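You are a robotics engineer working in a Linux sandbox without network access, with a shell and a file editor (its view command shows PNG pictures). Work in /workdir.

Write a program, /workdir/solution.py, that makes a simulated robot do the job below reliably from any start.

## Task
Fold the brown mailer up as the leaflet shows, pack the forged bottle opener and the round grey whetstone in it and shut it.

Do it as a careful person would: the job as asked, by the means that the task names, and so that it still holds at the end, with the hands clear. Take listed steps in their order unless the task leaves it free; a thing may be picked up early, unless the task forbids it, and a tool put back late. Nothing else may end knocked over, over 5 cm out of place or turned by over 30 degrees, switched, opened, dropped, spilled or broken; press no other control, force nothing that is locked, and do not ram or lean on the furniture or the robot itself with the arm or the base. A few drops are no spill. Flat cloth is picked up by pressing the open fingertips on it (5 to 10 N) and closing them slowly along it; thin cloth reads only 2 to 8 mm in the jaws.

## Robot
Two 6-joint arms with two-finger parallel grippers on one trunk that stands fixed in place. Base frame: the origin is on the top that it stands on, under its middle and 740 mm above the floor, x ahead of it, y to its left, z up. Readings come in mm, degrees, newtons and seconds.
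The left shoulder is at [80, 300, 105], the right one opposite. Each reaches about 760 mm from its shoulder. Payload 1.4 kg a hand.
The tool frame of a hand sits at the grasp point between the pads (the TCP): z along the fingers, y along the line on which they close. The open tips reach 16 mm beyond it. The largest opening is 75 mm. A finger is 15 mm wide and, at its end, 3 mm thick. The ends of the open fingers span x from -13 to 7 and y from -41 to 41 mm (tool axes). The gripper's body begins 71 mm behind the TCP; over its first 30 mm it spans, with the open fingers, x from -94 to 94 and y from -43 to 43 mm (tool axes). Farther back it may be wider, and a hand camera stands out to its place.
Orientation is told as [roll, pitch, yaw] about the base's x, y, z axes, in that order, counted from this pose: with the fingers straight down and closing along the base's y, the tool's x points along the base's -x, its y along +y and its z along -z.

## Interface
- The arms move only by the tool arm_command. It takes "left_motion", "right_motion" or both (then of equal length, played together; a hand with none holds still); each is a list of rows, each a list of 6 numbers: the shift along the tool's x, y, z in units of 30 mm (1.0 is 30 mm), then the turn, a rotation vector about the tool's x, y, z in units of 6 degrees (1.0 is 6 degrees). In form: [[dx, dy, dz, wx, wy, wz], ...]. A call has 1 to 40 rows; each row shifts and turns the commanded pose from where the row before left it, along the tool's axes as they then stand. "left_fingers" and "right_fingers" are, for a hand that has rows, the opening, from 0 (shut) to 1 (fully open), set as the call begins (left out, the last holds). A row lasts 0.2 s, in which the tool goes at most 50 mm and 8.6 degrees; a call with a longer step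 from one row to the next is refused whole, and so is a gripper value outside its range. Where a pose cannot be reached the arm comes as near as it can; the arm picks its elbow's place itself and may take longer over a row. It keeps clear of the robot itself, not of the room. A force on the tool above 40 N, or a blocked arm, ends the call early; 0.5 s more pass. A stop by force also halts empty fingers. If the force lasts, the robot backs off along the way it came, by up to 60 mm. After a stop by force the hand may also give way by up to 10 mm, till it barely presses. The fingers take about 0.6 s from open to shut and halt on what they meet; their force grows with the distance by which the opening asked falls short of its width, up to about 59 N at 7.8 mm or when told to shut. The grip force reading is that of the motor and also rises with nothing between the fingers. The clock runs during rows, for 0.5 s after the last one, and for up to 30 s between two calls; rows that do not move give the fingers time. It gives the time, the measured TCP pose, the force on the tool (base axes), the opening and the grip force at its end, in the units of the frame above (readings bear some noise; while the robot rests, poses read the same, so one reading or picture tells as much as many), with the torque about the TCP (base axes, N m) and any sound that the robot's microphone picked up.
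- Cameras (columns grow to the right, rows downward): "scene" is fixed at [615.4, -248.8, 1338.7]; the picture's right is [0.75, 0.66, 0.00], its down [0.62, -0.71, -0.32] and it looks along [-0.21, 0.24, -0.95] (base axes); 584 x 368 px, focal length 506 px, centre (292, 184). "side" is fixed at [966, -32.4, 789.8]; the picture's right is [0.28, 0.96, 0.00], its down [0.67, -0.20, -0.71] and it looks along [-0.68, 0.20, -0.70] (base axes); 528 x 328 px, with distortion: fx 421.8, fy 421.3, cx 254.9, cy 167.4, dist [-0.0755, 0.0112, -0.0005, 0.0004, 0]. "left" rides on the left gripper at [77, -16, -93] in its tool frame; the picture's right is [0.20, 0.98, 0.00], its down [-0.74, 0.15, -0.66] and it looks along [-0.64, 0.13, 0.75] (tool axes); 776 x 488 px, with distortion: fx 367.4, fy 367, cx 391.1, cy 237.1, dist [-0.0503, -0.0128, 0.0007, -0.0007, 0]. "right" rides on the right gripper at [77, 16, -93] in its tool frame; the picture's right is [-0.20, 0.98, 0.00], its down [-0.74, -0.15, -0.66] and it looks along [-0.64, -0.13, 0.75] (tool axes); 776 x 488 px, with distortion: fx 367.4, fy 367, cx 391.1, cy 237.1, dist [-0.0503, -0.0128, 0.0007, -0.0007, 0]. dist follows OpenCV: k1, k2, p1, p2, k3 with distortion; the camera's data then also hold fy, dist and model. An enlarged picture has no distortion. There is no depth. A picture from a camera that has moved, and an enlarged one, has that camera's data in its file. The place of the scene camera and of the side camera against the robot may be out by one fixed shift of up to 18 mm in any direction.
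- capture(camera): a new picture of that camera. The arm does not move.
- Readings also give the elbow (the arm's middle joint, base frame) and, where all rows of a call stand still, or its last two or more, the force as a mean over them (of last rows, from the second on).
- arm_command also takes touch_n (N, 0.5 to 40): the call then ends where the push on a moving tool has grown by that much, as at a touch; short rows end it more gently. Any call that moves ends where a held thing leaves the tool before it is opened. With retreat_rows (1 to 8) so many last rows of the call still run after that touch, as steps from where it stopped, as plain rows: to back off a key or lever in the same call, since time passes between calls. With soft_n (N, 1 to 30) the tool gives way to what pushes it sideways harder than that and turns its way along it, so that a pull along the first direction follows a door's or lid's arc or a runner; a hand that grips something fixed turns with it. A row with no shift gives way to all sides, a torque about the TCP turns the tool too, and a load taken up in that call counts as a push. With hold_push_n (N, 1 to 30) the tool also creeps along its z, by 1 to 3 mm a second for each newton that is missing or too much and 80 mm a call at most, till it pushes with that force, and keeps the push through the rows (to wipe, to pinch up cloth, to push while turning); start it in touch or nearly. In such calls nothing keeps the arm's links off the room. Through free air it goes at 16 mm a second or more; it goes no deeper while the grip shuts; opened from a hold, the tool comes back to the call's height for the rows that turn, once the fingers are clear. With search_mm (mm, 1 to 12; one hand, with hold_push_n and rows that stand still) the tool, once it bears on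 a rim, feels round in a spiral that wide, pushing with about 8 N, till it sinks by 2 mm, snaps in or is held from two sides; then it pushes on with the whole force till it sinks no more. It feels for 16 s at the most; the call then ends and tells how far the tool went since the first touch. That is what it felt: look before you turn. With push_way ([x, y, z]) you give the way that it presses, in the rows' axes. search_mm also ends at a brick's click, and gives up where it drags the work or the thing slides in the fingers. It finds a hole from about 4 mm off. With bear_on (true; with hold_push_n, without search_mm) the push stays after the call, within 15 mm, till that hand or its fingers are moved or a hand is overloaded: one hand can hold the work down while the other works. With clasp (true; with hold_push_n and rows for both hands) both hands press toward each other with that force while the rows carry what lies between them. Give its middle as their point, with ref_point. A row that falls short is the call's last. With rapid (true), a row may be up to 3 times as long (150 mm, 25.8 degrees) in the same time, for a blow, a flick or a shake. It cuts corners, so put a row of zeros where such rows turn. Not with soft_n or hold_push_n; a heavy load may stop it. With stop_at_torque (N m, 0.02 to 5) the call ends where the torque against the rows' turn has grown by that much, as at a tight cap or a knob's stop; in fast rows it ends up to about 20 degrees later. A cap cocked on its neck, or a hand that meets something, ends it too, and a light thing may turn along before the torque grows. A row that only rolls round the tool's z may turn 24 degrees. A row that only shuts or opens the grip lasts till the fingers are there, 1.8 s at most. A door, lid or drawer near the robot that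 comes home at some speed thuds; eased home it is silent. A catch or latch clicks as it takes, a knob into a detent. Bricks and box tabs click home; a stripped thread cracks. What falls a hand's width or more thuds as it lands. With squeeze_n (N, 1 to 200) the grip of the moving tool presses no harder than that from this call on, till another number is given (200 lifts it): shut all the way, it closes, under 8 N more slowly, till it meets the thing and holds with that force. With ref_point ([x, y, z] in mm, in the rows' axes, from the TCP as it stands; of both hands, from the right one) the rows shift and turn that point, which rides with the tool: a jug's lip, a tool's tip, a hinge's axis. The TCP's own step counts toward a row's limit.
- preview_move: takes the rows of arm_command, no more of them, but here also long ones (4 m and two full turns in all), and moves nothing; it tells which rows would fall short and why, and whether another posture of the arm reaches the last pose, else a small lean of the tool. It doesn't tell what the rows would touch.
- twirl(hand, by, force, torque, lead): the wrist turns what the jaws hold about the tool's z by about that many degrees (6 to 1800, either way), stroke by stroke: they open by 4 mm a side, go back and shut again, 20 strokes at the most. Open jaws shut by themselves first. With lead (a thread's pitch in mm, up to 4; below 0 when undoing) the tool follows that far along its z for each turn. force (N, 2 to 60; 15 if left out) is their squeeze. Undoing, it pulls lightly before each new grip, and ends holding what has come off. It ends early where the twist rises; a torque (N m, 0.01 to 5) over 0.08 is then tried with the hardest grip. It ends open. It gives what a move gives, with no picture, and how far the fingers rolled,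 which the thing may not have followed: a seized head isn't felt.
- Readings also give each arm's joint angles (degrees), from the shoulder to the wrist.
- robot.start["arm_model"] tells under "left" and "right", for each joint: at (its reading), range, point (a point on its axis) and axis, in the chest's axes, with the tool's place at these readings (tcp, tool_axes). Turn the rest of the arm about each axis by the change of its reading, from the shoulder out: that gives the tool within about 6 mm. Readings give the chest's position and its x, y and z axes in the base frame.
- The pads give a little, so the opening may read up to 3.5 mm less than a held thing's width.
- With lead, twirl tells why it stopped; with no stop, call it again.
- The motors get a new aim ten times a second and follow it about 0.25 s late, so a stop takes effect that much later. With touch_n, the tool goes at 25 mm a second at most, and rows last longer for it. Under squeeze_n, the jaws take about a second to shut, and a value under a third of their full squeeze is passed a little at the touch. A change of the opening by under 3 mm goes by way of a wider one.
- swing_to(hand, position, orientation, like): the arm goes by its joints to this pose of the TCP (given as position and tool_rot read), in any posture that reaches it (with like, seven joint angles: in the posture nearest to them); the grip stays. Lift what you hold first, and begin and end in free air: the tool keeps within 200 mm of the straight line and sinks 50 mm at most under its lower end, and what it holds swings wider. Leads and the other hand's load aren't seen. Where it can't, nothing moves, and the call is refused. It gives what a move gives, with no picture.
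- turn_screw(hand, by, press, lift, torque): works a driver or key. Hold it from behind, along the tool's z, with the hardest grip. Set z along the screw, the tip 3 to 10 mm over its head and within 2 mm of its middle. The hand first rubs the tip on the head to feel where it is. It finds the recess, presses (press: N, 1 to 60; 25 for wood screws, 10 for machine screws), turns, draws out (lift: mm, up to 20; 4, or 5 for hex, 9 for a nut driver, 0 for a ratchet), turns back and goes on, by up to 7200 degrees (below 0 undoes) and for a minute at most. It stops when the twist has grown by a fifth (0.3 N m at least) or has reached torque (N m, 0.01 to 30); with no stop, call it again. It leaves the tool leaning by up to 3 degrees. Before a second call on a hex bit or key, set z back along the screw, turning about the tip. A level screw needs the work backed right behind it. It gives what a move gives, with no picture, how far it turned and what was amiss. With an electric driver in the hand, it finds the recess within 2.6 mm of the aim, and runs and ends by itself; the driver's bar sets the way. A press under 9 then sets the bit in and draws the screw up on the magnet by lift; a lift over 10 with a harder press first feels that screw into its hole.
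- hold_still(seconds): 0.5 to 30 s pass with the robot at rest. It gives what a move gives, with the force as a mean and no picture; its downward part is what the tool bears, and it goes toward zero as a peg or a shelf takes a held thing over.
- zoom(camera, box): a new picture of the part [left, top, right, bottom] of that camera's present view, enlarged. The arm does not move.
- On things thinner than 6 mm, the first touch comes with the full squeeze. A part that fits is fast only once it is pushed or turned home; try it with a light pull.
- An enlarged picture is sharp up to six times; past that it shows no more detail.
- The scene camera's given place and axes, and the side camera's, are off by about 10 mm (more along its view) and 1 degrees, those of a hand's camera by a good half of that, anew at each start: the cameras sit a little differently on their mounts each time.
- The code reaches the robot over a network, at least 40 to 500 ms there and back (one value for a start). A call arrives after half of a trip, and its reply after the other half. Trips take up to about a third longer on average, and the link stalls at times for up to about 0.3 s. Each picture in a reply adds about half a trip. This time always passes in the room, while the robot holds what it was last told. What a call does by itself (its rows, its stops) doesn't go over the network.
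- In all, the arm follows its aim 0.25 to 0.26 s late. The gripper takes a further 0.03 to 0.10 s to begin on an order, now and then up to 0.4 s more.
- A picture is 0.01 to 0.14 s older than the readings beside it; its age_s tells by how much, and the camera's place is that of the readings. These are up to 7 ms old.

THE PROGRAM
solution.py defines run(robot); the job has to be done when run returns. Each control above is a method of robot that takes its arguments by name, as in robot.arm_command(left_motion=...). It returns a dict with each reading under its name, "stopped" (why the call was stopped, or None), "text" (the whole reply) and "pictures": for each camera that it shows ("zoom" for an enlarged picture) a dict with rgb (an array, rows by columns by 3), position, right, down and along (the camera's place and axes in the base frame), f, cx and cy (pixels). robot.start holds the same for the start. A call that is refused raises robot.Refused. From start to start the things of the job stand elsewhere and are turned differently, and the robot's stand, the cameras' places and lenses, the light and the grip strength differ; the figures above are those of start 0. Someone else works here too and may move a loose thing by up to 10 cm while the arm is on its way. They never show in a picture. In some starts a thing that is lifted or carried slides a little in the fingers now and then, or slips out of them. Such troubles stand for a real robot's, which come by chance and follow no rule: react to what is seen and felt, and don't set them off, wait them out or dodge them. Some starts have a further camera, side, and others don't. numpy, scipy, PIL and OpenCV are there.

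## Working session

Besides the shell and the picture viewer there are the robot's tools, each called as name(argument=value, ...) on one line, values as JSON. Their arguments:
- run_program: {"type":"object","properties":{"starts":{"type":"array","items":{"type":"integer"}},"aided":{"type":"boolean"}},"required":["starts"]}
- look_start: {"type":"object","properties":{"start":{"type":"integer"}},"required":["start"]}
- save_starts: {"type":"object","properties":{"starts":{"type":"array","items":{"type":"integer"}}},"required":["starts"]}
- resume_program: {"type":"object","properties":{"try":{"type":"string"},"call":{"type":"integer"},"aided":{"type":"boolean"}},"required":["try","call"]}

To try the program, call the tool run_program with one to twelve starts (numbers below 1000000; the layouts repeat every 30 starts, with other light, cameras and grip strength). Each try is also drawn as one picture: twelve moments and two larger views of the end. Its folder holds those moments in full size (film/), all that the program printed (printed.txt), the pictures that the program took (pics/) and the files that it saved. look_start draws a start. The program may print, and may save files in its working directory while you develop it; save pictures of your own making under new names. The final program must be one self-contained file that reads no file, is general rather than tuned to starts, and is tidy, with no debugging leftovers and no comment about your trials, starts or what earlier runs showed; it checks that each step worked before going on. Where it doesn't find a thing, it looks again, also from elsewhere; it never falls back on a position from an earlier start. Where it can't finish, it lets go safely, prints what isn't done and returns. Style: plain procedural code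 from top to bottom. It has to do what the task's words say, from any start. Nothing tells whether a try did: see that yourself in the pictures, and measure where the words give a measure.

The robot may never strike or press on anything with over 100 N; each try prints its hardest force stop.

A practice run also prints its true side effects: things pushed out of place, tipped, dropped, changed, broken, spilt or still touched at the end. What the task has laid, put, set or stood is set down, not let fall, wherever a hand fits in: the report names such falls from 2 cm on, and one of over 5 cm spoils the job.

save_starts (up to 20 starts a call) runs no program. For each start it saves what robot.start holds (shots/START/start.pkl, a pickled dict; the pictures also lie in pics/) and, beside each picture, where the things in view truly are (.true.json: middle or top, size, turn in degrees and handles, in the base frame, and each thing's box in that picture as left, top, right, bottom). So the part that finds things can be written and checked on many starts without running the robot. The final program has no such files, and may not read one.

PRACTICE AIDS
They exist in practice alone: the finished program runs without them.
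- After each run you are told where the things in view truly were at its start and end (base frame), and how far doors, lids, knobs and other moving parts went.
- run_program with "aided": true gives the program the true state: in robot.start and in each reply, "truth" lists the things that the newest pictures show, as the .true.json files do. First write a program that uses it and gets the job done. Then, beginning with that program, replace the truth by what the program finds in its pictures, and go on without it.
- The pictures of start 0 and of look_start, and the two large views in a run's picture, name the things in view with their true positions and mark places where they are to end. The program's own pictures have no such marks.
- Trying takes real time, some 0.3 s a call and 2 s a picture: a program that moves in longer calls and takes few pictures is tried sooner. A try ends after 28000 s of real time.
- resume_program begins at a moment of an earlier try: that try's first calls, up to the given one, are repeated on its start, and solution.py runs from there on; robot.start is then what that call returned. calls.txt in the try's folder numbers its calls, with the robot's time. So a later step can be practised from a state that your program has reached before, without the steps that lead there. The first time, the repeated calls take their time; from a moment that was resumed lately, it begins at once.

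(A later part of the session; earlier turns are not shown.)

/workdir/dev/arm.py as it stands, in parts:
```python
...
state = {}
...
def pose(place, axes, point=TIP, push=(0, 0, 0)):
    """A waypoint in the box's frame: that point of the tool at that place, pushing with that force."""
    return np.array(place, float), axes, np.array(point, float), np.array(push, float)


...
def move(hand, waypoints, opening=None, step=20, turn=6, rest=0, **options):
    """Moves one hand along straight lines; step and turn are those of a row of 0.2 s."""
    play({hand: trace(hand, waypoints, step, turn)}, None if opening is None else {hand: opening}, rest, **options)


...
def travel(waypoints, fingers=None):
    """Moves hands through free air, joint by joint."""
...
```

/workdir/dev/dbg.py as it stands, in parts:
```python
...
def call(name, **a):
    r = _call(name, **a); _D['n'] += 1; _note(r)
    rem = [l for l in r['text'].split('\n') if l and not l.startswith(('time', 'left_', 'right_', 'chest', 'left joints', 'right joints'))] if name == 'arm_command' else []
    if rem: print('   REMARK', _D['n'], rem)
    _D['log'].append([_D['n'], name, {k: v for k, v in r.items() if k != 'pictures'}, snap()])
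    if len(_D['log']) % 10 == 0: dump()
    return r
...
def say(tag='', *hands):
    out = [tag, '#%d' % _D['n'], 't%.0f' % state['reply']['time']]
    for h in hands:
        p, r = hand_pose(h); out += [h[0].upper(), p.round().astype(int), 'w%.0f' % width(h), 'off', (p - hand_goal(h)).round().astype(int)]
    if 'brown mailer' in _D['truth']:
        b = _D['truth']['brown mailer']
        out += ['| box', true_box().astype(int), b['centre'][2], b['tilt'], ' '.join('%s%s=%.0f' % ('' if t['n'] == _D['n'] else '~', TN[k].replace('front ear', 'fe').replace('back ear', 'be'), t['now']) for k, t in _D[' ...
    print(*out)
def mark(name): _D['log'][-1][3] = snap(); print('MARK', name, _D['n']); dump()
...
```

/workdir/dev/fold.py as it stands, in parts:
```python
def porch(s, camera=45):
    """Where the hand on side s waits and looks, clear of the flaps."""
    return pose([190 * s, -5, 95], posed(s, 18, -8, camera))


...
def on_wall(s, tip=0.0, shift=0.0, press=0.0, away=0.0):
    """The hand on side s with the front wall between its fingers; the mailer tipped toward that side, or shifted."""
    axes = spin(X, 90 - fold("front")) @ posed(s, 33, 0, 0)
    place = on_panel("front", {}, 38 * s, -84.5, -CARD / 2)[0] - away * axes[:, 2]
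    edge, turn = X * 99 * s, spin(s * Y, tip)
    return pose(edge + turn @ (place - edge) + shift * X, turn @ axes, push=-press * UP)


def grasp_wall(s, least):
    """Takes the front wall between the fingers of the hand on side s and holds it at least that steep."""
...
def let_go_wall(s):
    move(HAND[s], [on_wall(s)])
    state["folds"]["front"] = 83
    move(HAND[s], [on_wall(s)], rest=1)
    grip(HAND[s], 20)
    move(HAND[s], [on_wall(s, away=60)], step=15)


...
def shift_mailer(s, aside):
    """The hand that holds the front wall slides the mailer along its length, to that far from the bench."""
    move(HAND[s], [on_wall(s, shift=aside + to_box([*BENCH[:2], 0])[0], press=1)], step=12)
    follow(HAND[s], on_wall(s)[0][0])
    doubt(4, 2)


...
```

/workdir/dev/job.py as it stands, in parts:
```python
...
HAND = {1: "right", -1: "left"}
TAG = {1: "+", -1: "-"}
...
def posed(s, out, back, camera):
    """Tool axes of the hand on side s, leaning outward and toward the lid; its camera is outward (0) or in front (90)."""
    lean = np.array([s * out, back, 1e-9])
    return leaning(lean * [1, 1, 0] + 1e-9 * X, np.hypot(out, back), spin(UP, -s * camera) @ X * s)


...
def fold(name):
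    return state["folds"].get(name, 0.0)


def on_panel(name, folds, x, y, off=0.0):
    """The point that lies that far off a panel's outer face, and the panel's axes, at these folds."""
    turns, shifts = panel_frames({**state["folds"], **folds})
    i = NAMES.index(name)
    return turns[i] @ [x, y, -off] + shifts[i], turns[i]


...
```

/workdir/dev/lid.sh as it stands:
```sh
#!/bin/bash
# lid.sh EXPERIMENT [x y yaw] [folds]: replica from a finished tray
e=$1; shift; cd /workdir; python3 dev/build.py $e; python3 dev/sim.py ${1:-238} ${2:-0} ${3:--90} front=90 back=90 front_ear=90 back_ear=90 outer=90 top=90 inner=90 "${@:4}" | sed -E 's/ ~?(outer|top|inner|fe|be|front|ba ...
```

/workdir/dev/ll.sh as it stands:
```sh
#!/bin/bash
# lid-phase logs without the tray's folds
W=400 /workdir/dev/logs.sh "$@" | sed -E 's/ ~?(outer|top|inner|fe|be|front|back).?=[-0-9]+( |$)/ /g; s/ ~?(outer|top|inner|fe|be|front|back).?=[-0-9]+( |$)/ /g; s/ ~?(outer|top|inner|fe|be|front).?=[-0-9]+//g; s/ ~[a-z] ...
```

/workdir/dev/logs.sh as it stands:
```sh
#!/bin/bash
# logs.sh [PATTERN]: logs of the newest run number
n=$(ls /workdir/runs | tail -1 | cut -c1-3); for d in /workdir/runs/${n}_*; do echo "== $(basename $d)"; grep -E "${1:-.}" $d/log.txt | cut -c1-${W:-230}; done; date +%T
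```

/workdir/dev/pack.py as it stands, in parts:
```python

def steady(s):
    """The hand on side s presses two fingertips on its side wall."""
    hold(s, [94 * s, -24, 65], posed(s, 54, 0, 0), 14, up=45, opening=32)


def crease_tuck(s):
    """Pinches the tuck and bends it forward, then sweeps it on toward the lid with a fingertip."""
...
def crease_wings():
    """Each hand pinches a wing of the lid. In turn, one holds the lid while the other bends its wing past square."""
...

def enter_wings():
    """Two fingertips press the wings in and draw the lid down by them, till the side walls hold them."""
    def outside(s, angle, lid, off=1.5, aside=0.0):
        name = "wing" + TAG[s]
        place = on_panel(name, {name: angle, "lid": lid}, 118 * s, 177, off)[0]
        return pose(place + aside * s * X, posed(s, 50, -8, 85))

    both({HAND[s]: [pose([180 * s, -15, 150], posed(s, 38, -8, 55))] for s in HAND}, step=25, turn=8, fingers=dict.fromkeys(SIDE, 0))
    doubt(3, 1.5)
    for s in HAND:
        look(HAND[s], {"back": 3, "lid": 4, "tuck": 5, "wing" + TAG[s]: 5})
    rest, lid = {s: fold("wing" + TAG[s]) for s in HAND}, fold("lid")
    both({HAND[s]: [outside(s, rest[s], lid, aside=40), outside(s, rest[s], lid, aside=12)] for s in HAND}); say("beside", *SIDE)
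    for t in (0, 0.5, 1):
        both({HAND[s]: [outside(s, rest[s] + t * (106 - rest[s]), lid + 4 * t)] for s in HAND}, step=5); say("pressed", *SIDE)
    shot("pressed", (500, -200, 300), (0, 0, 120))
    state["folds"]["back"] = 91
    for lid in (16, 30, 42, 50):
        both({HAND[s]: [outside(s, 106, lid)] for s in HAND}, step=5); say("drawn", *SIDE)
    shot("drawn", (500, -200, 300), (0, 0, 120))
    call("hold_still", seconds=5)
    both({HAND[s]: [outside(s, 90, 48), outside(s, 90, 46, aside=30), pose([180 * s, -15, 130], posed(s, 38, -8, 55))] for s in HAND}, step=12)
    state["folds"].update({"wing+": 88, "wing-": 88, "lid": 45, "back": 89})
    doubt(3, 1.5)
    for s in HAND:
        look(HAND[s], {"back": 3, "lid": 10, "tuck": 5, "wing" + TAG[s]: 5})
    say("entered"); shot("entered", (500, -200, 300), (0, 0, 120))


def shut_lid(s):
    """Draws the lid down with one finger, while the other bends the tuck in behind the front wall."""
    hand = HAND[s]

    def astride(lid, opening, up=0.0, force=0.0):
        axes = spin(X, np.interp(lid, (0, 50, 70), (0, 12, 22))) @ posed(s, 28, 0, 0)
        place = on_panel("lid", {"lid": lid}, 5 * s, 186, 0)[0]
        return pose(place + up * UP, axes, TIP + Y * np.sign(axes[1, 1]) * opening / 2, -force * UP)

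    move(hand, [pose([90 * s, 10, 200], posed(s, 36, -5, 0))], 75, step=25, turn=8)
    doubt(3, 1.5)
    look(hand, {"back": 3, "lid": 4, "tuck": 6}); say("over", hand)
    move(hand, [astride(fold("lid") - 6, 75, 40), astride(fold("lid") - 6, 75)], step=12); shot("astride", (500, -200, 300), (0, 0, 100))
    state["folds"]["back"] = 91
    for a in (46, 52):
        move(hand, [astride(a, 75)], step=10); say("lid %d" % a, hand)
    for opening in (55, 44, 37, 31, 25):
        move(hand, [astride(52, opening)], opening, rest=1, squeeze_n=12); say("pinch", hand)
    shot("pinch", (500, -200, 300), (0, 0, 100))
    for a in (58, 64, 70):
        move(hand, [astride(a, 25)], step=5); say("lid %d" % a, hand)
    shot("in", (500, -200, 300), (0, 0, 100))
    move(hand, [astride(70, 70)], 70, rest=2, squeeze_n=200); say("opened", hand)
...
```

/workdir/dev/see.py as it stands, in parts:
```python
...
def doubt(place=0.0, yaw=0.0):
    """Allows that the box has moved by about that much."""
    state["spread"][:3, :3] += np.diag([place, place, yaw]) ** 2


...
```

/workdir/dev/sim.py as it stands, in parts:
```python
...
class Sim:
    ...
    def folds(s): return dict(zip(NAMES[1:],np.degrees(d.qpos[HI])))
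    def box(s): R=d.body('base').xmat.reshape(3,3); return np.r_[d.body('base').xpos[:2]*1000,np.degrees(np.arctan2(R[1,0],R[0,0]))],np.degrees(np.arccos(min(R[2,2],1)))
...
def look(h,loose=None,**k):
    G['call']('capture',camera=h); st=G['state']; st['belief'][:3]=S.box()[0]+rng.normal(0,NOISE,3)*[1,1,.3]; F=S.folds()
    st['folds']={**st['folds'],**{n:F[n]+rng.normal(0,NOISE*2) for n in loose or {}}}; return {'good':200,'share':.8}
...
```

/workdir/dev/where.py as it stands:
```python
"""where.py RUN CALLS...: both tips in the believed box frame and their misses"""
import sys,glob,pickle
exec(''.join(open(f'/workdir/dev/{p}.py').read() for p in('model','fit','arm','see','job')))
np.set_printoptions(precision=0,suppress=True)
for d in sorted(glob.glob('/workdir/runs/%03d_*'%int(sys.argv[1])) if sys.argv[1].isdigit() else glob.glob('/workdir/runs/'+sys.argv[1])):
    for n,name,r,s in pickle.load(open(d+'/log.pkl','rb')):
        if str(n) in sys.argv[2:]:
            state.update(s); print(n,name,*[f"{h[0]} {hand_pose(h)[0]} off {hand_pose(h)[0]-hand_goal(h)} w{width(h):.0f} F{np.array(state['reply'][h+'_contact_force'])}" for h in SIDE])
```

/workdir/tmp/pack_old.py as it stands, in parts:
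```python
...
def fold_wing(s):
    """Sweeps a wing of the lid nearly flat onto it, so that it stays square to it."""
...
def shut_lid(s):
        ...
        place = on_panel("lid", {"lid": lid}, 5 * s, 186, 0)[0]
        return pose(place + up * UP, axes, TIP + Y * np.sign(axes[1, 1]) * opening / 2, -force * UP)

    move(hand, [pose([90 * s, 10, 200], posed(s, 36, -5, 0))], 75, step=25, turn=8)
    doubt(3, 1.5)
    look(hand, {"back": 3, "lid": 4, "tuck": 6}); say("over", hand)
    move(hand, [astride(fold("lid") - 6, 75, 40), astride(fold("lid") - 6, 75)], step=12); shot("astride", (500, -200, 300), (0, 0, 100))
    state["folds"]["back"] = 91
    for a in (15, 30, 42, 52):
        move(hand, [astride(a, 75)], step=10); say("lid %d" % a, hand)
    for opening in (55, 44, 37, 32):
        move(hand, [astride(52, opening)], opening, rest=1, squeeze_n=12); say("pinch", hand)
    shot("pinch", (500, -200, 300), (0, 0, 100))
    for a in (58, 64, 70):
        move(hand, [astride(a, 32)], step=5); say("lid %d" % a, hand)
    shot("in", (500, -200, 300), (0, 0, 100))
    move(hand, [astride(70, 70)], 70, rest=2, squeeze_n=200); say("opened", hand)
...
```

```bash
cd /workdir; dev/ll.sh | cut -c1-190
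```

```text
== 054_start26
 look right 260 good 551 0.64 chg [-0.5 0.1 -1.8 5.5 4.4 -1.2] box [224.2 12.2 -90. ] dq [-0.7 0.5 -0.3 2.5 -0. 0.4] back=85(1) lid=0(1) wing+=-1(1)
 look left 261 good 552 0.74 chg [ 0.4 0.5 1.4 -5.4 -3.3 6.1] box [227.4 10. -90.6] dq [-0.1 -0.5 -0.4 1.3 0.6 1.2] back=86(1) lid=-0(1) wing-=-1(1)
astride #262 t449 L [-121 62 124] w40 off [-1 0 2] R [121 62 121] w40 off [ 1 -1 0] | box [229 11 -90] 2.0 0 
gripped #263 t451 L [-120 62 119] w10 off [ 0 -1 -2] R [121 63 120] w10 off [ 1 0 -2] | box [229 11 -90] 2.0 0 
bent #265 t460 L [-121 61 125] w2 off [-1 -2 0] R [ 80 29 127] w2 off [ 0 -2 0] | box [228 15 -92] 6.0 1 wing+=102 tuck=-5
bent #267 t471 L [-81 30 127] w2 off [-1 -1 0] R [116 41 125] w2 off [ 3 0 -1] | box [227 8 -90] 5.0 1 wing+=40 wing-=103 tuck=-10
 look right 271 good 536 0.63 chg [-0.1 0.2 0.4 0.2 1.6 -0.7] box [227. 10.1 -91. ] dq [-1.4 0.4 -0.2 2.5 -0.1 0.3] back=85(1) lid=0(1) wing+=58(5)
 look left 272 good 497 0.73 chg [-0.5 0.2 -0.5 0.4 5.4 0.3] box [224.5 10.8 -90.5] dq [-0.1 -0.3 -0.5 1.5 0.7 1.3] back=85(1) lid=-0(1) wing-=50(1)
wings #272 t478 | box [227 11 -90] 2.0 0 wing+=44 wing-=45 tuck=-1
MARK wings 272
 look left 274 good 255 0.62 chg [-1.3 -0.8 -1.8 -2.4 0.5 -4.2] box [221.4 9.6 -88.9] dq [-0.4 -0.8 0.8 1.2 -0.3 1.6] 
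 look right 277 good 395 0.70 chg [-0.7 0.6 1.8 0.5 3.3 -0.9] box [219. 9.8 -90.5] dq [-0.7 -0.3 0.4 2.7 -0.5 0.7] back=85(1) lid=0(1) tuck=1(2)
over #277 t488 R [127 5 211] w34 off [ 2 -2 -3] | box [227 11 -90] 2.0 0 wing+=44 wing-=45 back=86 tuck=-1 
astride #278 t492 R [ 46 67 179] w34 off [ 1 -2 -2] | box [227 11 -90] 2.0 0 wing+=44 wing-=45 back=86 tuck=-1 
bent #280 t501 R [ 46 18 163] w2 off [ 1 -2 1] | box [225 9 -92] 2.0 0 wing+=44 wing-=45 lid=12 tuck=76 
 look right 285 good 137 0.84 chg [-1.1 -0.3 2.2 -5.5 3.5 -2.3] box [219. 9.3 -90.9] dq [ 0.2 0.3 0.2 2.7 -0.9 -0.2] back=89(2) lid=1(3) tuck=39(3)
above #285 t508 R [ 30 57 220] w0 off [ 1 -1 -1] | box [224 8 -92] 2.0 0 wing+=44 wing-=45 lid=2 tuck=40 
100 #286 t512 R [ 35 -7 163] w0 off [ 0 0 13] | box [223 8 -92] 2.0 0 wing+=44 wing-=45 lid=9 tuck=85 
swept 115 #287 t513 R [ 36 4 155] w0 off [ 1 0 10] | box [224 8 -92] 2.0 0 wing+=44 wing-=45 lid=4 tuck=104 
swept 130 #288 t514 R [ 37 18 150] w0 off [ 2 2 11] | box [224 8 -92] 2.0 0 wing+=44 wing-=45 lid=-2 tuck=121 
dwelt #289 t520 R [ 37 18 149] w0 off [ 2 2 11] | box [224 8 -92] 2.0 0 wing+=44 wing-=45 lid=-2 tuck=121 
 look right 291 good 295 0.50 chg [ 0.3 -0.2 -0.5 3.8 -0.6 4.4] box [220. 10.2 -90.7] dq [ 0.2 0.3 -0.4 3.1 -0.5 -0.4] back=91(1) lid=4(2) tuck=67(2)
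tuck #291 t523 R [128 -12 209] w0 off [ 1 -1 2] | box [224 8 -92] 2.0 0 wing+=44 wing-=45 lid=2 tuck=71 
MARK tuck 291
 look right 294 good 539 0.62 chg [ 0.5 -0.6 0.3 4.7 4.5 4.6] box [218.9 13.4 -91.4] dq [ 0.3 0.3 -1.2 3.3 0.1 -0.1] back=91(1) lid=3(1) tuck=65(1) wing+=54(2)
 look left 295 good 548 0.74 chg [ 1.2 1.1 0. -11.1 -1.7 5.6] box [221. 8.9 -91.6] dq [-1.3 -1.2 -0.1 2.4 0.3 -0.5] back=92(1) lid=1(1) tuck=66(3) wing-=46(1)
beside #296 t533 L [-124 29 127] w0 off [-1 1 2] R [121 22 127] w0 off [ 1 -2 3] | box [224 8 -92] 2.0 0 wing+=46 wing-=45 lid=2 tuck=71 
pressed #297 t534 L [-112 29 127] w0 off [-1 1 2] R [109 23 123] w0 off [ 1 -1 -1] | box [219 9 -92] 2.0 0 wing+=54 wing-=52 lid=2 tuck=70 
pressed #298 t535 L [-99 18 126] w0 off [-1 1 2] R [ 97 14 124] w0 off [ 2 -1 1] | box [193 9 -91] 2.0 0 wing+=55 wing-=53 lid=2 tuck=70 
pressed #299 t537 L [-92 17 124] w0 off [-10 4 2] R [ 88 14 122] w0 off [6 1 0] | box [184 10 -92] 2.0 0 wing+=56 wing-=54 lid=1 tuck=70 
drawn #300 t538 L [-92 13 123] w0 off [-10 9 9] R [ 88 10 119] w0 off [6 6 5] | box [184 10 -92] 2.0 0 wing+=56 wing-=54 lid=5 tuck=70 
drawn #301 t539 L [-90 3 109] w0 off [-7 11 8] R [ 91 -1 102] w0 off [8 7 1] | box [176 8 -93] 2.0 0 wing+=56 wing-=54 lid=10 tuck=70 
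drawn #302 t541 L [-88 1 95] w0 off [-6 16 7] R [91 -7 92] w0 off [9 8 4] | box [169 9 -94] 2.0 0 wing+=56 wing-=54 lid=9 
drawn #303 t542 L [-89 1 83] w0 off [-7 19 4] R [90 -8 80] w0 off [ 8 10 1] | box [166 9 -94] 2.0 0 wing+=56 wing-=54 lid=7 
 look right 306 FAILED
 look left 307 FAILED
entered #307 t550 | box [151 10 -92] 2.0 0 wing+=56 wing-=54 lid=1 
MARK entered 307
 look left 309 FAILED
 look right 312 FAILED
over #312 t560 R [ 91 9 198] w75 off [ 1 -1 -2] | box [145 -3 -91] 2.0 0 wing+=56 wing-=57 lid=2 tuck=70 
lid 46 #314 t565 R [ 6 -38 109] w75 off [1 1 4] | box [163 7 -91] 2.0 0 wing+=56 wing-=67 lid=3 tuck=78 
lid 52 #315 t566 R [ 6 -42 104] w75 off [1 2 6] | box [163 7 -91] 2.0 0 wing+=56 wing-=67 lid=6 tuck=85 
pinch #316 t567 R [ 7 -34 103] w57 off [2 0 2] | box [163 6 -92] 2.0 0 wing+=56 wing-=67 lid=5 tuck=90 
pinch #317 t568 R [ 6 -31 104] w49 off [ 1 -2 2] | box [163 7 -92] 2.0 0 wing+=56 wing-=67 lid=5 tuck=90 
pinch #318 t569 R [ 6 -28 104] w49 off [ 1 -2 2] | box [163 7 -92] 2.0 0 wing+=56 wing-=67 lid=3 tuck=92 
pinch #319 t570 R [ 6 -25 104] w49 off [ 1 -2 1] | box [164 7 -92] 2.0 0 wing+=56 wing-=58 lid=2 tuck=93 
pinch #320 t571 R [ 6 -22 104] w49 off [ 1 -3 0] | box [166 7 -92] 2.0 0 wing+=56 wing-=59 lid=2 tuck=93 
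lid 58 #321 t572 R [ 5 -22 104] w49 off [0 2 7] | box [167 8 -92] 2.0 0 wing+=56 wing-=58 lid=4 tuck=95 
lid 64 #322 t573 R [ 5 -22 104] w49 off [ 0 6 15] | box [168 8 -92] 3.0 1 wing+=56 wing-=57 lid=7 tuck=97 
lid 70 #323 t574 R [ 3 -20 101] w49 off [-2 10 20] | box [168 8 -93] 2.0 0 wing+=56 wing-=56 lid=9 tuck=100 
opened #324 t576 R [ -1 -36 94] w70 off [-6 15 21] | box [169 9 -93] 2.0 0 wing+=56 wing-=50 lid=14 tuck=101 
lid 78 #325 t577 R [ -3 -35 94] w70 off [-8 19 31] | box [169 9 -93] 2.0 0 wing+=56 wing-=49 lid=14 tuck=102 
lid 84 #326 t578 R [ -4 -35 94] w71 off [-9 20 39] | box [169 9 -93] 2.0 0 wing+=56 wing-=48 lid=14 tuck=102 
lid 90 #327 t579 R [ -9 -33 94] w71 off [-14 23 46] | box [171 11 -93] 2.0 0 wing+=56 wing-=48 lid=15 tuck=102 
press 2 #328 t580 R [ -9 -33 92] w71 off [-14 23 45] | box [171 11 -93] 2.0 0 wing+=56 wing-=48 lid=16 tuck=102 
press 4 #329 t580 R [ -9 -33 91] w71 off [-14 23 44] | box [171 11 -93] 2.0 0 wing+=56 wing-=48 lid=16 tuck=102 
press 8 #330 t581 R [ -8 -37 88] w71 off [-13 18 40] | box [171 11 -93] 2.0 0 wing+=56 wing-=48 lid=17 tuck=100 
MARK shut 330
 look right 332 FAILED
free #332 t584 R [121 -12 150] w70 off [ 1 -2 0] | box [182 -11 -81] 2.0 0 wing+=56 wing-=54 lid=4 tuck=68 
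 look right 334 FAILED
free #334 t606 R [121 -11 151] w70 off [ 1 -1 1] | box [182 -11 -81] 2.0 0 wing+=56 wing-=54 lid=4 tuck=68 
22:59:01
```

```bash
cd /workdir; ls runs/052_start26 | head -20; f=$(ls runs/052_start26/*.py 2>/dev/null | head -1); [ -n "$f" ] && sed -n '/^def fold_wing/,/^def /p' $f; W=400 dev/logs.sh 052 2>/dev/null | sed -E 's/ ~?(outer|top|inner|fe|be|front).?=[-0-9]+//g; s/ ~[a-z]+[-+]?=[-0-9]+//g; s/ +/ /g' | cut -c1-150 | tail -32; cat dev/logs.sh
```

```text
calls.txt
film
film.png
fit_249.jpg
fit_256.jpg
fit_266.jpg
fit_273.jpg
fit_280.jpg
fit_290.jpg
log.pkl
log.txt
pics
printed.txt
solution.py
def fold_wing(s):
    """Sweeps a wing of the lid nearly flat onto it, so that it stays square to it."""
    hand, name = HAND[s], "wing" + TAG[s]
    stance = [(55, 6, 50, 130, 0), (55, 2, 48, 127, 3), (52, -16, 38, 126, 2), (45, -38, 18, 126, -3), (42, -48, 10, 126, -7), (42, -55, 5, 126, -9)]

    def behind(angle, off=3.0, push=0.0, shift=(0, 0, 0)):
        *lean, at, lid = [np.interp(angle, (0, 40, 80, 120, 145, 165), values) for values in zip(*stance)]
        place, panel = on_panel(name, {name: angle, "lid": lid}, s * at, 172, off)
        return pose(place + np.array(shift) * [s, 1, 1], posed(s, *lean), push=push * panel[:, 2])

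    move(hand, [pose([200 * s, 30, 125], posed(s, 45, 0, 55)), behind(0, 12, 0, (32, 0, 8))], 0, step=25, turn=8)
    doubt(2, 1)
    look(hand, {"back": 2, "lid": 4, name: 4}); say("behind", hand)
    move(hand, [behind(0, 12)] + [behind(a, 3, 1.0) for a in range(0, 121, 15)], step=12); say("120", hand)
    for a in (135, 150, 160, 170, 180):
        move(hand, [behind(a, 3, 2)], step=8); say("swept %d" % a, hand)
    call("hold_still", seconds=10); say("dwelt", hand)
    move(hand, [behind(a, 4) for a in (150, 125, 100)] + [behind(80, 10), behind(75, 14, 0, (30, -5, 0))], step=14)
    move(hand, [porch(s)], step=25, turn=8)
    state["folds"][name] = 85
    look(hand, {"lid": 6, name: 8}); say("wing", hand)


# ---- development only ----
import builtins, pickle, copy, base64, zlib, time as _time
np.set_printoptions(precision=1, suppress=True, linewidth=220)
_LOG = open('log.txt', 'w'); _D = {'n': 0, 'log': [], 'truth': {}, 'looks': 0}
def print(*a): builtins.print(*a, file=_LOG, flush=True)
== 054_start26
23:00:36
#!/bin/bash
# logs.sh [PATTERN]: logs of the newest run number
n=$(ls /workdir/runs | tail -1 | cut -c1-3); for d in /workdir/runs/${n}_*; do echo "== $(basename $d)"; grep -E "${1:-.}" $d/log.txt | cut -c1-${W:-230}; done; date +%T
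```

```bash
cd /workdir; sed -E 's/ ~?(outer|top|inner|fe|be|front).?=[-0-9]+//g; s/ ~[a-z]+[-+]?=[-0-9]+//g; s/ +/ /g' runs/052_start26/log.txt | cut -c1-140 | tail -17; sed -n '/^def trial/,/^BLOB/p' runs/052_start26/solution.py | cut -c1-150 | head -20
```

```text
 look right 266 good 363 0.46 chg [-0.1 0.2 -2.5 13.3 -5.3 2.5] box [226.9 11.6 -90.9] dq [-2.2 -0.8 0.6 3.3 -0.5 0.6] lid=-2(2) wing+=85(5)
wing #266 t465 R [203 -10 95] w0 off [ 1 -1 -1] | box [232 18 -89] 2.0 0 wing+=28 back=91 lid=1
MARK wing+ 271
 look right 273 good 378 0.59 chg [-0.1 0. 0.4 -4.6 -0.6 1.3] box [227.4 9. -90.9] dq [-2. -0.4 0.1 3.4 -0.6 0.4](1)
holding #276 t480 R [ 42 -54 30] w2 off [ 4 -2 -3] | box [226 10 -90] 2.0 0 wing+=28 back=91
 look left 280 good 244 0.46 chg [-1.4 0.3 -1. 2.1 21.9 -0.6] box [217.6 1.3 -89.2] dq [-0.4 0.1 0.1 0.6 0.3 1.5] back=87(1) lid=2(1) wing-=
behind #280 t484 L [-161 93 127] w0 off [-1 -1 -1] | box [225 1 -89] 2.0 0 wing+=28 back=91
120 #281 t490 L [-78 29 124] w0 off [-5 3 0] | box [224 1 -89] 2.0 0 lid=1 wing-=122
swept 135 #282 t491 L [-70 38 125] w0 off [-6 4 0] | box [224 0 -89] 2.0 0 lid=-1 wing-=141
swept 150 #283 t492 L [-61 46 123] w0 off [-5 3 -1] | box [224 0 -89] 2.0 0 lid=-3 wing-=158
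swept 160 #284 t493 L [-59 53 122] w0 off [-6 3 -1] | box [224 0 -89] 2.0 0 lid=-5 wing-=163
swept 170 #285 t493 L [-58 61 121] w0 off [-8 4 -1] | box [224 0 -89] 2.0 0 lid=-5 wing-=162
swept 180 #286 t494 L [-57 67 120] w0 off [-8 4 -1] | box [224 0 -89] 2.0 0 lid=-5 wing-=170
dwelt #287 t505 L [-56 67 120] w0 off [-7 4 -1] | box [225 0 -89] 2.0 0 lid=-5 wing-=168
 look left 290 good 432 0.57 chg [ 0.6 -0.2 -1.1 -3. -3.7 -0. ] box [218. -0.2 -89.4] dq [-0.2 -1. 0.7 0.8 0.2 0.5] lid=-2(1) wing-=86(3)
wing #290 t510 L [-194 -8 95] w0 off [-2 1 0] | box [225 0 -89] 2.0 0 back=84 wing-=101
MARK wing- 295
def trial():
    if 'SIM' in globals():
        state['belief'][:3]=SIM.box()[0]; state['folds']=SIM.folds(); travel({HAND[s]:[porch(s)] for s in HAND})
    for s in (1,-1):
        grasp_wall(-s, 88)
        shift_mailer(-s, 0)
        move(HAND[-s], [on_wall(-s, press=12)])
        fold_wing(s)
        let_go_wall(-s)
        move(HAND[-s], [porch(-s)], step=25, turn=8)
        mark("wing"+TAG[s])

BLOB=[([17.6, 330.8, 357.9, -28.2, -323.1, 343.8, 231.0, 160.9, 110.8, 232.0, -230.9, 108.7], 'eJytWmdAE9kWBkWsz77YQGNHF2LoWO8galRUFFdEWYEAgwmGJJsiRRe
```

```bash
cd /workdir; python3 - <<'E'
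s=open('dev/pack.py').read()
a=s.index('def enter_wings():'); b=s.index('def shut_lid(s):')
new='''def fold_wing(s):
    """Sweeps a creased wing nearly flat onto the lid, so that it stays square to it."""
    hand, name = HAND[s], "wing" + TAG[s]
    stance = [(55, 2, 48, 125, 6), (52, -16, 38, 125, 5), (45, -38, 18, 125, -1), (42, -48, 10, 125, -4), (42, -55, 5, 125, -6)]

    def behind(angle, off=3.0, push=0.0, shift=(0, 0, 0)):
        *lean, at, lid = [np.interp(angle, (40, 80, 120, 145, 165), values) for values in zip(*stance)]
        place, panel = on_panel(name, {name: angle, "lid": lid}, s * at, 170, off)
        return pose(place + np.array(shift) * [s, 1, 1], posed(s, *lean), push=push * panel[:, 2])

    move(hand, [beside(s)], 0, step=25, turn=8)
    doubt(2, 1)
    look(hand, {"back": 2, "lid": 4, name: 4}); say("beside", hand)
    first = fold(name) - 10
    move(hand, [behind(first, 12, 0, (30, 0, 8)), behind(first, 12)], step=15); say("behind", hand)
    for a in (first, 65, 80, 100, 120, 135, 150, 162):
        move(hand, [behind(a, 3, 1 + a / 160)], step=10); say("swept %d" % a, hand)
    call("hold_still", seconds=8); say("dwelt", hand)
    move(hand, [behind(a, 4) for a in (150, 125, 100)] + [behind(80, 10), behind(75, 14, 0, (30, -5, 0))], step=14)
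    move(hand, [beside(s)], step=25, turn=8)
    state["folds"][name] = 95
    look(hand, {"lid": 6, "wing+": 8, "wing-": 8}); say("wing", hand)


'''
s=s[:a]+new+s[b:]
s=s.replace('''def steady(s):''','''def beside(s):
    """Where the hand on side s sees the whole open mailer."""
    return pose([185 * s, -15, 150], posed(s, 38, -8, 55))


def steady(s):''')
s=s.replace("for a in (46, 52):","for a in (15, 30, 42, 52):")
open('dev/pack.py','w').write(s)
E
cat > dev/e27.py <<'E'
def trial():
    if 'SIM' in globals():
        state['belief'][:3]=SIM.box()[0]; state['folds']=SIM.folds(); travel({HAND[s]:[porch(s)] for s in HAND})
        crease_wings(); mark("wings")
    for s in (1,-1):
        grasp_wall(-s, 88)
        shift_mailer(-s, 0)
        move(HAND[-s], [on_wall(-s, press=12)])
        fold_wing(s)
        let_go_wall(-s)
        move(HAND[-s], [beside(-s)], step=25, turn=8)
        mark("wing"+TAG[s])
    steady(-1)
    crease_tuck(1); mark("tuck")
    shut_lid(1)
E
dev/lid.sh e27 232 0 -90 | grep -E "SIM|bent|wing |swept 1[26]|dwelt|tuck |lid [0-9]|pinch|open|press |free|Stuck" | cut -c1-150; python3 dev/build.py e27 054_start26:272
```

```text
bent #8 t21 L [-123   53  126] w2 off [-3  0  1] R [ 80  21 126] w3 off [0 0 1] | box [233   0 -89] 2 1 wing+=105
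bent #10 t33 L [-79  19 125] w3 off [ 0 -2  0] R [113  32 125] w3 off [1 1 0] | box [233   0 -89] 2 0 wing+=40 wing-=104
swept 120 #30 t65 R [ 74  21 121] w0 off [1 2 1] | box [234   5 -89] 2 0 wing+=116 wing-=50
swept 162 #33 t69 R [ 60  48 123] w0 off [6 5 3] | box [234   6 -89] 2 0 lid=-12 wing+=143 wing-=50
dwelt #34 t77 R [ 59  47 123] w0 off [5 4 2] | box [235   7 -88] 2 0 lid=-12 wing+=142 wing-=50
wing #37 t82 R [189 -19 150] w0 off [0 0 0] | box [234   7 -89] 2 0 ~wing+=83 ~wing-=51
swept 120 #57 t116 L [-74  21 121] w0 off [-2  2  2] | box [228   3 -88] 2 0 lid=1 wing+=77 wing-=119
swept 162 #60 t119 L [-61  48 124] w0 off [-7  6  3] | box [230   1 -89] 2 0 lid=-12 wing+=77 wing-=142
dwelt #61 t127 L [-60  47 123] w0 off [-6  5  3] | box [231   0 -89] 2 0 lid=-12 wing+=77 wing-=140
wing #64 t133 L [-189  -20  150] w0 off [0 0 0] | box [230   0 -89] 2 0 ~lid=1 ~wing+=77 ~wing-=82
bent #77 t165 R [ 45  19 162] w3 off [0 0 0] | box [227  -4 -89] 2 0 lid=9 tuck=78 wing+=77 wing-=77
dwelt #86 t187 R [ 34  21 146] w0 off [-1  5  7] | box [229  -3 -88] 2 0 lid=1 tuck=123 wing+=77 wing-=78
tuck #88 t191 R [125 -15 205] w0 off [0 0 0] | box [229  -3 -88] 2 0 ~lid=14 ~tuck=71 ~wing+=77 ~wing-=79
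MARK tuck 88
lid 15 #92 t198 R [  5  -3 130] w75 off [0 2 0] | box [229  -3 -88] 2 0 lid=15 tuck=68 wing+=77 wing-=80
lid 30 #93 t199 R [  6 -10 125] w75 off [ 1 13  4] | box [227  -4 -89] 2 0 lid=19 tuck=68 wing+=77 wing-=80
lid 42 #94 t200 R [  6 -14 121] w75 off [ 1 21 11] | box [224  -5 -90] 2 0 lid=20 tuck=67 wing+=78 wing-=80
lid 52 #95 t202 R [  5 -17 116] w75 off [ 0 27 18] | box [223  -5 -91] 2 0 lid=23 tuck=67 wing+=81 wing-=82
pinch #96 t204 R [  4 -12 116] w58 off [-1 22 16] | box [223  -5 -91] 2 0 lid=26 tuck=86 wing+=86 wing-=87
pinch #97 t207 R [  4  -4 119] w54 off [-1 25 17] | box [222  -5 -91] 2 0 lid=20 tuck=94 wing+=83 wing-=83
pinch #98 t209 R [  4  -3 118] w54 off [-1 22 16] | box [222  -5 -91] 2 0 lid=19 tuck=95 wing+=82 wing-=82
pinch #99 t212 R [  3  -1 118] w53 off [-2 21 15] | box [222  -4 -91] 2 0 lid=18 tuck=97 wing+=81 wing-=81
pinch #100 t215 R [  3   0 118] w53 off [-2 19 14] | box [222  -4 -91] 2 0 lid=18 tuck=98 wing+=81 wing-=80
lid 58 #101 t216 R [  2  -3 115] w53 off [-3 21 19] | box [222  -4 -91] 2 0 lid=21 tuck=98 wing+=80 wing-=82
lid 64 #102 t217 R [  2  -6 112] w53 off [-3 21 23] | box [222  -4 -91] 2 0 lid=25 tuck=98 wing+=83 wing-=85
lid 70 #103 t218 R [  1  -9 109] w53 off [-4 21 27] | box [222  -4 -91] 2 0 lid=28 tuck=98 wing+=87 wing-=88
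opened #104 t221 R [  0 -37  88] w70 off [-5 14 15] | box [221  -4 -92] 2 0 lid=50 tuck=70 wing+=89 wing-=91
lid 78 #105 t223 R [ -1 -37  85] w71 off [-6 17 22] | box [221  -4 -92] 2 0 lid=53 tuck=70 wing+=89 wing-=91
lid 84 #106 t224 R [ -2 -37  83] w71 off [-7 18 27] | box [221  -4 -92] 2 0 lid=54 tuck=71 wing+=89 wing-=92
lid 90 #107 t226 R [ -3 -35  80] w72 off [-8 20 33] | box [221  -4 -92] 2 0 lid=55 tuck=73 wing+=89 wing-=92
press 2 #108 t227 R [ -3 -34  80] w72 off [-8 21 32] | box [221  -3 -92] 2 0 lid=55 tuck=74 wing+=89 wing-=93
press 4 #109 t228 R [ -4 -33  79] w72 off [-9 22 31] | box [221  -3 -92] 1 0 lid=55 tuck=76 wing+=89 wing-=93
press 8 #110 t229 R [ -4 -33  78] w72 off [-9 23 30] | box [222  -3 -92] 1 0 lid=55 tuck=77 wing+=89 wing-=93
free #112 t232 R [120   6 150] w70 off [0 0 0] | box [221  -4 -92] 2 0 ~lid=21 ~tuck=69 ~wing+=84 ~wing-=83
free #114 t253 R [120   7 151] w70 off [0 1 1] | box [221  -4 -92] 2 0 ~lid=22 ~tuck=65 ~wing+=80 ~wing-=84
054_start26 call 272 capture
```

resume_program(try="054_start26", call=272, aided=true)

```text
start 26: the program ran to its end; ended at 661 s after 100 calls; force stops 0; side effects: post box left roll is still touched; picture: runs/055_start26/film.png
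truly, at the start (base frame, mm): brown mailer middle [181.0, 28.0, 2.0], turned 66.0 degrees; forged bottle opener middle [218.0, -428.0, 9.0], turned -115.0 degrees; brown mailer inside top [177.0, 30.0, 3.0], turned 66.0 degrees; round grey whetstone middle [204.0, 360.0, 9.0], turned 132.0 degrees; brown mailer right inner wall middle [260.0, 204.0, 2.0], turned to 0.0 degrees (shut 90.0, open 0.0); brown mailer right wall top middle [247.0, 175.0, 2.0], turned to 0.0 degrees (shut 90.0, open 0.0); brown mailer right front ear middle [302.0, 103.0, 2.0], turned to -0.0 degrees (shut 90.0, open 0.0); brown mailer right outer wall middle [233.0, 145.0, 2.0], turned to -0.0 degrees (shut 90.0, open 0.0); brown mailer right back ear middle [155.0, 169.0, 2.0], turned to 0.0 degrees (shut 90.0, open 0.0); brown mailer front wall middle [255.0, -5.0, 2.0], turned to -0.0 degrees (shut 90.0, open 0.0); brown mailer right lid wing middle [77.0, 194.0, 2.0], turned to 0.0 degrees (shut 90.0, open 0.0); brown mailer left front ear middle [206.0, -112.0, 2.0], turned to -0.0 degrees (shut 90.0, open 0.0); brown mailer left inner wall middle [101.0, -148.0, 2.0], turned to 0.0 degrees (shut 90.0, open 0.0); brown mailer back wall middle [106.0, 62.0, 2.0], turned to -0.0 degrees (shut 90.0, open 0.0); brown mailer left wall top middle [115.0, -118.0, 2.0], turned to 0.0 degrees (shut 90.0, open 0.0); brown mailer left outer wall middle [128.0, -89.0, 2.0], turned to -0.0 degrees (shut 90.0, open 0.0)
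truly, at the end (base frame, mm): brown mailer middle [194.0, -8.0, 2.0], turned -96.0 degrees; forged bottle opener middle [218.0, -428.0, 9.0], turned -115.0 degrees; brown mailer inside top [198.0, -8.0, 3.0], turned -96.0 degrees; round grey whetstone middle [204.0, 360.0, 9.0], turned 132.0 degrees; brown mailer left wall top middle [204.0, 87.0, 60.0], turned to 93.5 degrees (shut 90.0, open 0.0); brown mailer left lid wing middle [215.0, 76.0, 100.0], turned to 92.3 degrees (shut 90.0, open 0.0); brown mailer left front ear middle [175.0, 90.0, 30.0], turned to 89.4 degrees (shut 90.0, open 0.0); brown mailer left outer wall middle [205.0, 90.0, 31.0], turned to 89.5 degrees (shut 90.0, open 0.0); brown mailer left inner wall middle [204.0, 83.0, 31.0], turned to 85.8 degrees (shut 90.0, open 0.0); brown mailer left back ear middle [233.0, 84.0, 29.0], turned to 89.5 degrees (shut 90.0, open 0.0); brown mailer right lid wing middle [198.0, -95.0, 100.0], turned to 91.9 degrees (shut 90.0, open 0.0); brown mailer right wall top middle [185.0, -103.0, 60.0], turned to 92.7 degrees (shut 90.0, open 0.0); brown mailer front wall middle [142.0, -3.0, 31.0], turned to 89.5 degrees (shut 90.0, open 0.0); brown mailer lid middle [226.0, -11.0, 108.0], turned to 20.9 degrees (shut 90.0, open 0.0); brown mailer tuck flap middle [181.0, -7.0, 157.0], turned to 63.1 degrees (shut 90.0, open 0.0); brown mailer back wall middle [246.0, -13.0, 31.0], turned to 91.2 degrees (shut 90.0, open 0.0)
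truly, parts that move: brown mailer right inner wall turns from 90 (shut) to 0 (open) degrees: 0 at the start, 0 to 86.4 on the way, 86.4 at the end; brown mailer right wall top turns from 90 (shut) to 0 (open) degrees: 0 at the start, 0 to 93.1 on the way, 92.7 at the end; brown mailer right front ear turns from 90 (shut) to 0 (open) degrees: -0 at the start, -0 to 89.4 on the way, 89.4 at the end; brown mailer right outer wall turns from 90 (shut) to 0 (open) degrees: -0 at the start, -0 to 89.5 on the way, 89.5 at the end; brown mailer right back ear turns from 90 (shut) to 0 (open) degrees: 0 at the start, 0 to 89.4 on the way, 89.4 at the end; brown mailer front wall turns from 90 (shut) to 0 (open) degrees: -0 at the start, -0 to 89.8 on the way, 89.5 at the end; brown mailer right lid wing turns from 90 (shut) to 0 (open) degrees: 0 at the start, -1.9 to 156.2 on the way, 91.9 at the end; brown mailer left front ear turns from 90 (shut) to 0 (open) degrees: -0 at the start, -0 to 89.7 on the way, 89.4 at the end
```

```bash
cd /workdir; dev/ll.sh | sed -E 's/ chg \[[^]]*\]//; s/ dq \[[^]]*\]//' | cut -c1-150
```

```text
== 055_start26
 look left 274 good 412 0.74 box [222.6 11.7 -90. ](0)
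holding #277 t486 L [-43 -54 32] w2 off [-5 -2 -2] | box [225 12 -90] 2.0 1 wing-=45 wing+=44 
 look right 281 good 640 0.67 box [221.1 8.1 -91.7] back=84(1) lid=0(1) wing+=58(2)
beside #281 t489 R [186 -10 148] w0 off [ 1 -1 -2] | box [227 9 -91] 2.0 0 wing-=45 wing+=44 
behind #282 t492 R [124 37 120] w0 off [ 1 -3 1] | box [227 9 -91] 2.0 0 wing-=45 wing+=44 
swept 47 #283 t493 R [117 28 120] w0 off [ 0 -6 2] | box [227 9 -91] 2.0 0 wing-=45 wing+=54 
swept 65 #284 t494 R [107 23 121] w0 off [ 0 -4 2] | box [227 9 -91] 2.0 0 wing+=68 
swept 80 #285 t495 R [ 99 21 121] w0 off [ 0 -2 2] | box [227 9 -91] 2.0 0 wing+=81 
swept 100 #286 t497 R [ 87 23 122] w0 off [ 1 -1 1] | box [227 9 -91] 2.0 0 wing+=98 
swept 120 #287 t498 R [ 73 31 123] w0 off [0 0 1] | box [227 9 -91] 2.0 0 wing+=120 tuck=-1 lid=-1 
swept 135 #288 t499 R [ 66 38 123] w0 off [1 0 1] | box [227 9 -91] 2.0 0 wing+=134 tuck=-1 lid=-2 
swept 150 #289 t500 R [ 60 48 123] w0 off [2 1 1] | box [227 9 -91] 2.0 0 wing+=149 tuck=-1 lid=-3 
swept 162 #290 t501 R [ 57 56 122] w0 off [3 1 1] | box [227 9 -91] 2.0 0 wing+=156 tuck=-1 lid=-3 
dwelt #291 t510 R [ 57 55 121] w0 off [3 1 0] | box [227 9 -91] 2.0 0 wing+=156 tuck=-1 lid=-3 
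 look right 294 good 643 0.69 box [220.6 9. -91.7] lid=-3(0) wing+=93(1) wing-=50(3)
wing #294 t515 R [186 -16 148] w0 off [ 0 -1 -2] | box [227 9 -91] 2.0 0 wing-=45 wing+=92 lid=-1 
MARK wing+ 299
 look right 301 good 461 0.72 box [215.8 6.7 -93.3](0)
holding #304 t530 R [ 41 -53 31] w2 off [ 3 -1 -3] | box [218 8 -92] 2.0 0 wing-=45 wing+=92 
 look left 308 good 643 0.74 box [209.9 -0. -91.3] back=84(1) lid=-3(1) wing-=45(1)
beside #308 t533 L [-189 -1 151] w0 off [ 0 -1 2] | box [216 2 -92] 2.0 0 wing-=45 wing+=92 
behind #309 t536 L [-127 48 121] w0 off [-1 0 3] | box [216 2 -92] 2.0 0 wing-=45 wing+=92 
swept 34 #310 t537 L [-122 36 122] w0 off [-1 -5 3] | box [216 2 -92] 2.0 0 wing-=49 wing+=92 
swept 65 #311 t538 L [-107 25 122] w0 off [ 0 -2 4] | box [216 2 -92] 2.0 0 wing-=73 wing+=92 
swept 80 #312 t539 L [-99 23 122] w0 off [0 0 3] | box [216 2 -92] 2.0 0 wing-=84 
swept 100 #313 t541 L [-87 25 123] w0 off [-1 1 2] | box [216 2 -92] 2.0 0 wing-=101 
swept 120 #314 t542 L [-74 33 124] w0 off [-1 3 2] | box [216 2 -92] 2.0 0 wing-=121 tuck=-1 
swept 135 #315 t543 L [-66 41 124] w0 off [-2 3 1] | box [216 2 -92] 2.0 0 wing-=134 tuck=-1 lid=-1 
swept 150 #316 t544 L [-61 50 123] w0 off [-3 3 1] | box [216 2 -92] 2.0 0 wing-=147 tuck=-1 lid=-2 
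swept 162 #317 t545 L [-58 57 122] w0 off [-4 3 1] | box [216 2 -92] 2.0 0 wing-=156 tuck=-1 lid=-3 
dwelt #318 t553 L [-57 57 122] w0 off [-4 3 1] | box [216 2 -92] 2.0 0 wing-=156 tuck=-1 lid=-3 
 look left 321 good 644 0.78 box [210.7 0.4 -91.4] lid=-4(1) wing+=88(4) wing-=93(1)
wing #321 t558 L [-185 -14 150] w0 off [-1 1 -1] | box [216 1 -92] 2.0 0 wing-=92 wing+=92 lid=-2 
MARK wing- 326
 look left 328 good 260 0.61 box [205.4 -6.1 -89.9] 
 look right 331 good 430 0.77 box [200.8 -1.1 -91.5] back=89(1) lid=-6(1) tuck=-1(2)
over #331 t574 R [133 10 209] w34 off [ 1 -1 -4] | box [208 -2 -90] 2.0 0 wing-=92 wing+=92 tuck=-1
astride #332 t578 R [ 46 68 181] w34 off [ 1 -1 0] | box [208 -2 -90] 2.0 0 wing-=92 wing+=92 tuck=-1
bent #334 t587 R [ 43 17 161] w2 off [-2 -2 -2] | box [206 -3 -91] 2.0 1 wing-=92 wing+=92 tuck=73 lid=13
 look right 339 good 126 0.93 box [202. -0.4 -91.5] back=89(2) lid=1(3) tuck=39(2)
above #339 t595 R [ 29 62 219] w0 off [ 1 0 -1] | box [204 -4 -93] 2.0 0 wing-=92 wing+=92 tuck=39 lid=1
100 #340 t599 R [ 36 -7 162] w0 off [ 1 1 12] | box [204 -4 -93] 2.0 0 wing-=92 wing+=92 tuck=80 lid=11
swept 115 #341 t600 R [ 36 5 155] w0 off [ 1 1 11] | box [204 -4 -93] 2.0 0 wing-=92 wing+=92 tuck=100 lid=5
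swept 130 #342 t601 R [ 37 20 149] w0 off [ 2 4 10] | box [204 -4 -93] 2.0 0 wing-=92 wing+=92 tuck=119 lid=-1
dwelt #343 t607 R [ 37 20 149] w0 off [ 2 4 10] | box [204 -4 -93] 2.0 0 wing-=92 wing+=92 tuck=119 lid=-1
 look right 345 good 376 0.73 box [200.6 0.9 -92. ] back=93(1) lid=0(1) tuck=69(1)
tuck #345 t610 R [128 -8 207] w0 off [ 0 -1 2] | box [204 -4 -93] 2.0 0 wing-=92 wing+=92 tuck=69 lid=3
MARK tuck 345
 look right 347 good 317 0.61 box [200. -0.5 -91.6] back=95(1) lid=-1(2) tuck=68(1)
over #347 t612 R [ 89 10 199] w75 off [ 1 0 -2] | box [204 -4 -93] 2.0 0 wing-=92 wing+=92 tuck=69 lid=3
lid 15 #349 t617 R [ 7 2 132] w75 off [2 7 2] | box [202 -5 -94] 2.0 0 wing-=92 wing+=92 tuck=69 lid=8
lid 30 #350 t618 R [ 9 -11 127] w75 off [ 4 12 7] | box [198 -6 -96] 2.0 0 wing-=92 wing+=92 tuck=69 lid=13
lid 42 #351 t619 R [ 8 -19 119] w75 off [ 3 16 9] | box [194 -7 -98] 2.0 0 wing-=92 wing+=92 tuck=69 lid=19
lid 52 #352 t620 R [ 6 -28 110] w75 off [ 1 16 12] | box [194 -7 -98] 2.0 0 wing-=92 wing+=92 tuck=69 lid=28
pinch #353 t621 R [ 6 -16 110] w58 off [ 1 18 9] | box [192 -8 -99] 2.0 0 wing-=92 wing+=92 tuck=74 lid=25
pinch #354 t622 R [ 6 -9 112] w54 off [ 1 19 11] | box [192 -8 -99] 2.0 0 wing-=92 wing+=92 tuck=79 lid=20
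pinch #355 t623 R [ 6 -9 112] w53 off [ 1 16 10] | box [ 191 -8 -100] 2.0 0 wing-=92 wing+=92 tuck=80 lid=19
pinch #356 t624 R [ 7 -6 113] w52 off [ 2 17 10] | box [192 -8 -99] 2.0 0 wing-=92 wing+=92 tuck=81 lid=17
pinch #357 t625 R [ 7 -4 114] w52 off [ 2 15 10] | box [192 -8 -99] 2.0 0 wing-=92 wing+=92 tuck=82 lid=16
lid 58 #358 t626 R [ 6 -8 111] w52 off [ 1 16 15] | box [192 -8 -99] 2.0 0 wing-=92 wing+=92 tuck=82 lid=20
lid 64 #359 t627 R [ 5 -11 108] w52 off [ 0 17 19] | box [192 -8 -99] 2.0 0 wing-=92 wing+=92 tuck=82 lid=23
lid 70 #360 t628 R [ 4 -14 104] w52 off [-1 17 22] | box [192 -8 -99] 2.0 0 wing-=92 wing+=92 tuck=82 lid=27
opened #361 t630 R [ 2 -35 86] w71 off [-3 16 13] | box [ 189 -8 -101] 2.0 0 wing-=92 wing+=92 tuck=69 lid=43
lid 78 #362 t631 R [ 1 -37 82] w71 off [-4 17 19] | box [ 189 -8 -101] 2.0 0 wing-=95 wing+=92 tuck=69 lid=47
lid 84 #363 t632 R [ 0 -35 80] w71 off [-5 20 24] | box [ 189 -8 -101] 2.0 0 wing-=95 wing+=92 tuck=69 lid=47
lid 90 #364 t633 R [ -2 -33 77] w71 off [-7 23 29] | box [ 189 -8 -101] 2.0 0 wing-=95 wing+=92 tuck=69 lid=47
press 2 #365 t634 R [ -3 -34 74] w71 off [-8 21 26] | box [ 189 -8 -101] 2.0 0 wing-=98 wing+=92 tuck=69 lid=50
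press 4 #366 t635 R [ -3 -35 74] w71 off [-8 21 26] | box [ 189 -8 -101] 2.0 0 wing-=98 wing+=92 tuck=69 lid=50
press 8 #367 t636 R [ -3 -36 73] w71 off [-8 20 25] | box [ 189 -8 -101] 2.0 0 wing-=98 wing+=92 tuck=68 lid=50
MARK shut 367
 REMARK 368 ['stopped in row 5 (right hand): the held thing left the tool; the commanded pose is now the measured one']
 look right 370 FAILED
free #370 t640 R [118 -12 148] w70 off [-2 -2 -2] | box [195 -8 -96] 2.0 0 wing-=92 wing+=92 tuck=63 lid=21
 look right 372 FAILED
free #372 t661 R [118 -11 149] w70 off [-2 -1 -1] | box [194 -8 -96] 2.0 0 wing-=92 wing+=92 tuck=63 lid=21
23:08:00
```

```bash
cd /workdir; python3 dev/where.py 055 329 345 349 350 351 352 357 361 367; ls runs/055_start26/film runs/055_start26/pics | tail -30 | tr '\n' ' '
```

```text
329 arm_command l [-96. -25.  63.] off [-2. -1. -1.] w32 F[-0.  1. 17.] r [178. -15. 149.] off [ 1. -0. -1.] w20 F[-2.  1. -1.]
345 capture l [-90. -27.  63.] off [-1. -2. -1.] w32 F[ 0. -0. 14.] r [128.  -8. 207.] off [ 0. -1.  2.] w0 F[0. 1. 1.]
349 arm_command l [-91. -26.  63.] off [-1. -2. -1.] w32 F[ 0. -0. 14.] r [  7.   2. 132.] off [2. 7. 2.] w75 F[2. 1. 2.]
350 arm_command l [-91. -26.  63.] off [-1. -2. -1.] w32 F[ 0.  0. 14.] r [  9. -11. 127.] off [ 4. 12.  7.] w75 F[ 3. -1.  3.]
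351 arm_command l [-91. -27.  63.] off [-1. -2. -1.] w32 F[-0.  0. 15.] r [  8. -19. 119.] off [ 3. 16.  9.] w75 F[ 3. -0.  4.]
352 arm_command l [-91. -27.  63.] off [-1. -2. -1.] w32 F[ 0.  1. 15.] r [  6. -28. 110.] off [ 1. 16. 12.] w75 F[ 4. -1.  3.]
357 arm_command l [-91. -27.  63.] off [-1. -3. -1.] w32 F[-1. -0. 17.] r [  7.  -4. 114.] off [ 2. 15. 10.] w52 F[-0. -3.  3.]
361 arm_command l [-91. -27.  63.] off [-1. -3. -1.] w32 F[-1.  0. 15.] r [  2. -35.  86.] off [-3. 16. 13.] w71 F[ 3. -0.  4.]
367 arm_command l [-91. -27.  63.] off [-1. -3. -1.] w32 F[-1.  0. 15.] r [ -3. -36.  73.] off [-8. 20. 25.] w71 F[-0. -0. 16.]
 runs/055_start26/pics: 324_left.json 324_left.png 326_left.json 326_left.png 333_right.json 333_right.png 347_right.json 347_right.png 355_right.json 355_right.png 362_left.json 362_left.png 376_left.json 376_left.png 383_left.json 383_left.png 386_right.json 386_right.png 395_right.json 395_right.png 401_right.json 401_right.png 403_right.json 403_right.png 427_right.json 427_right.png 430_right.json 430_right.png 
```

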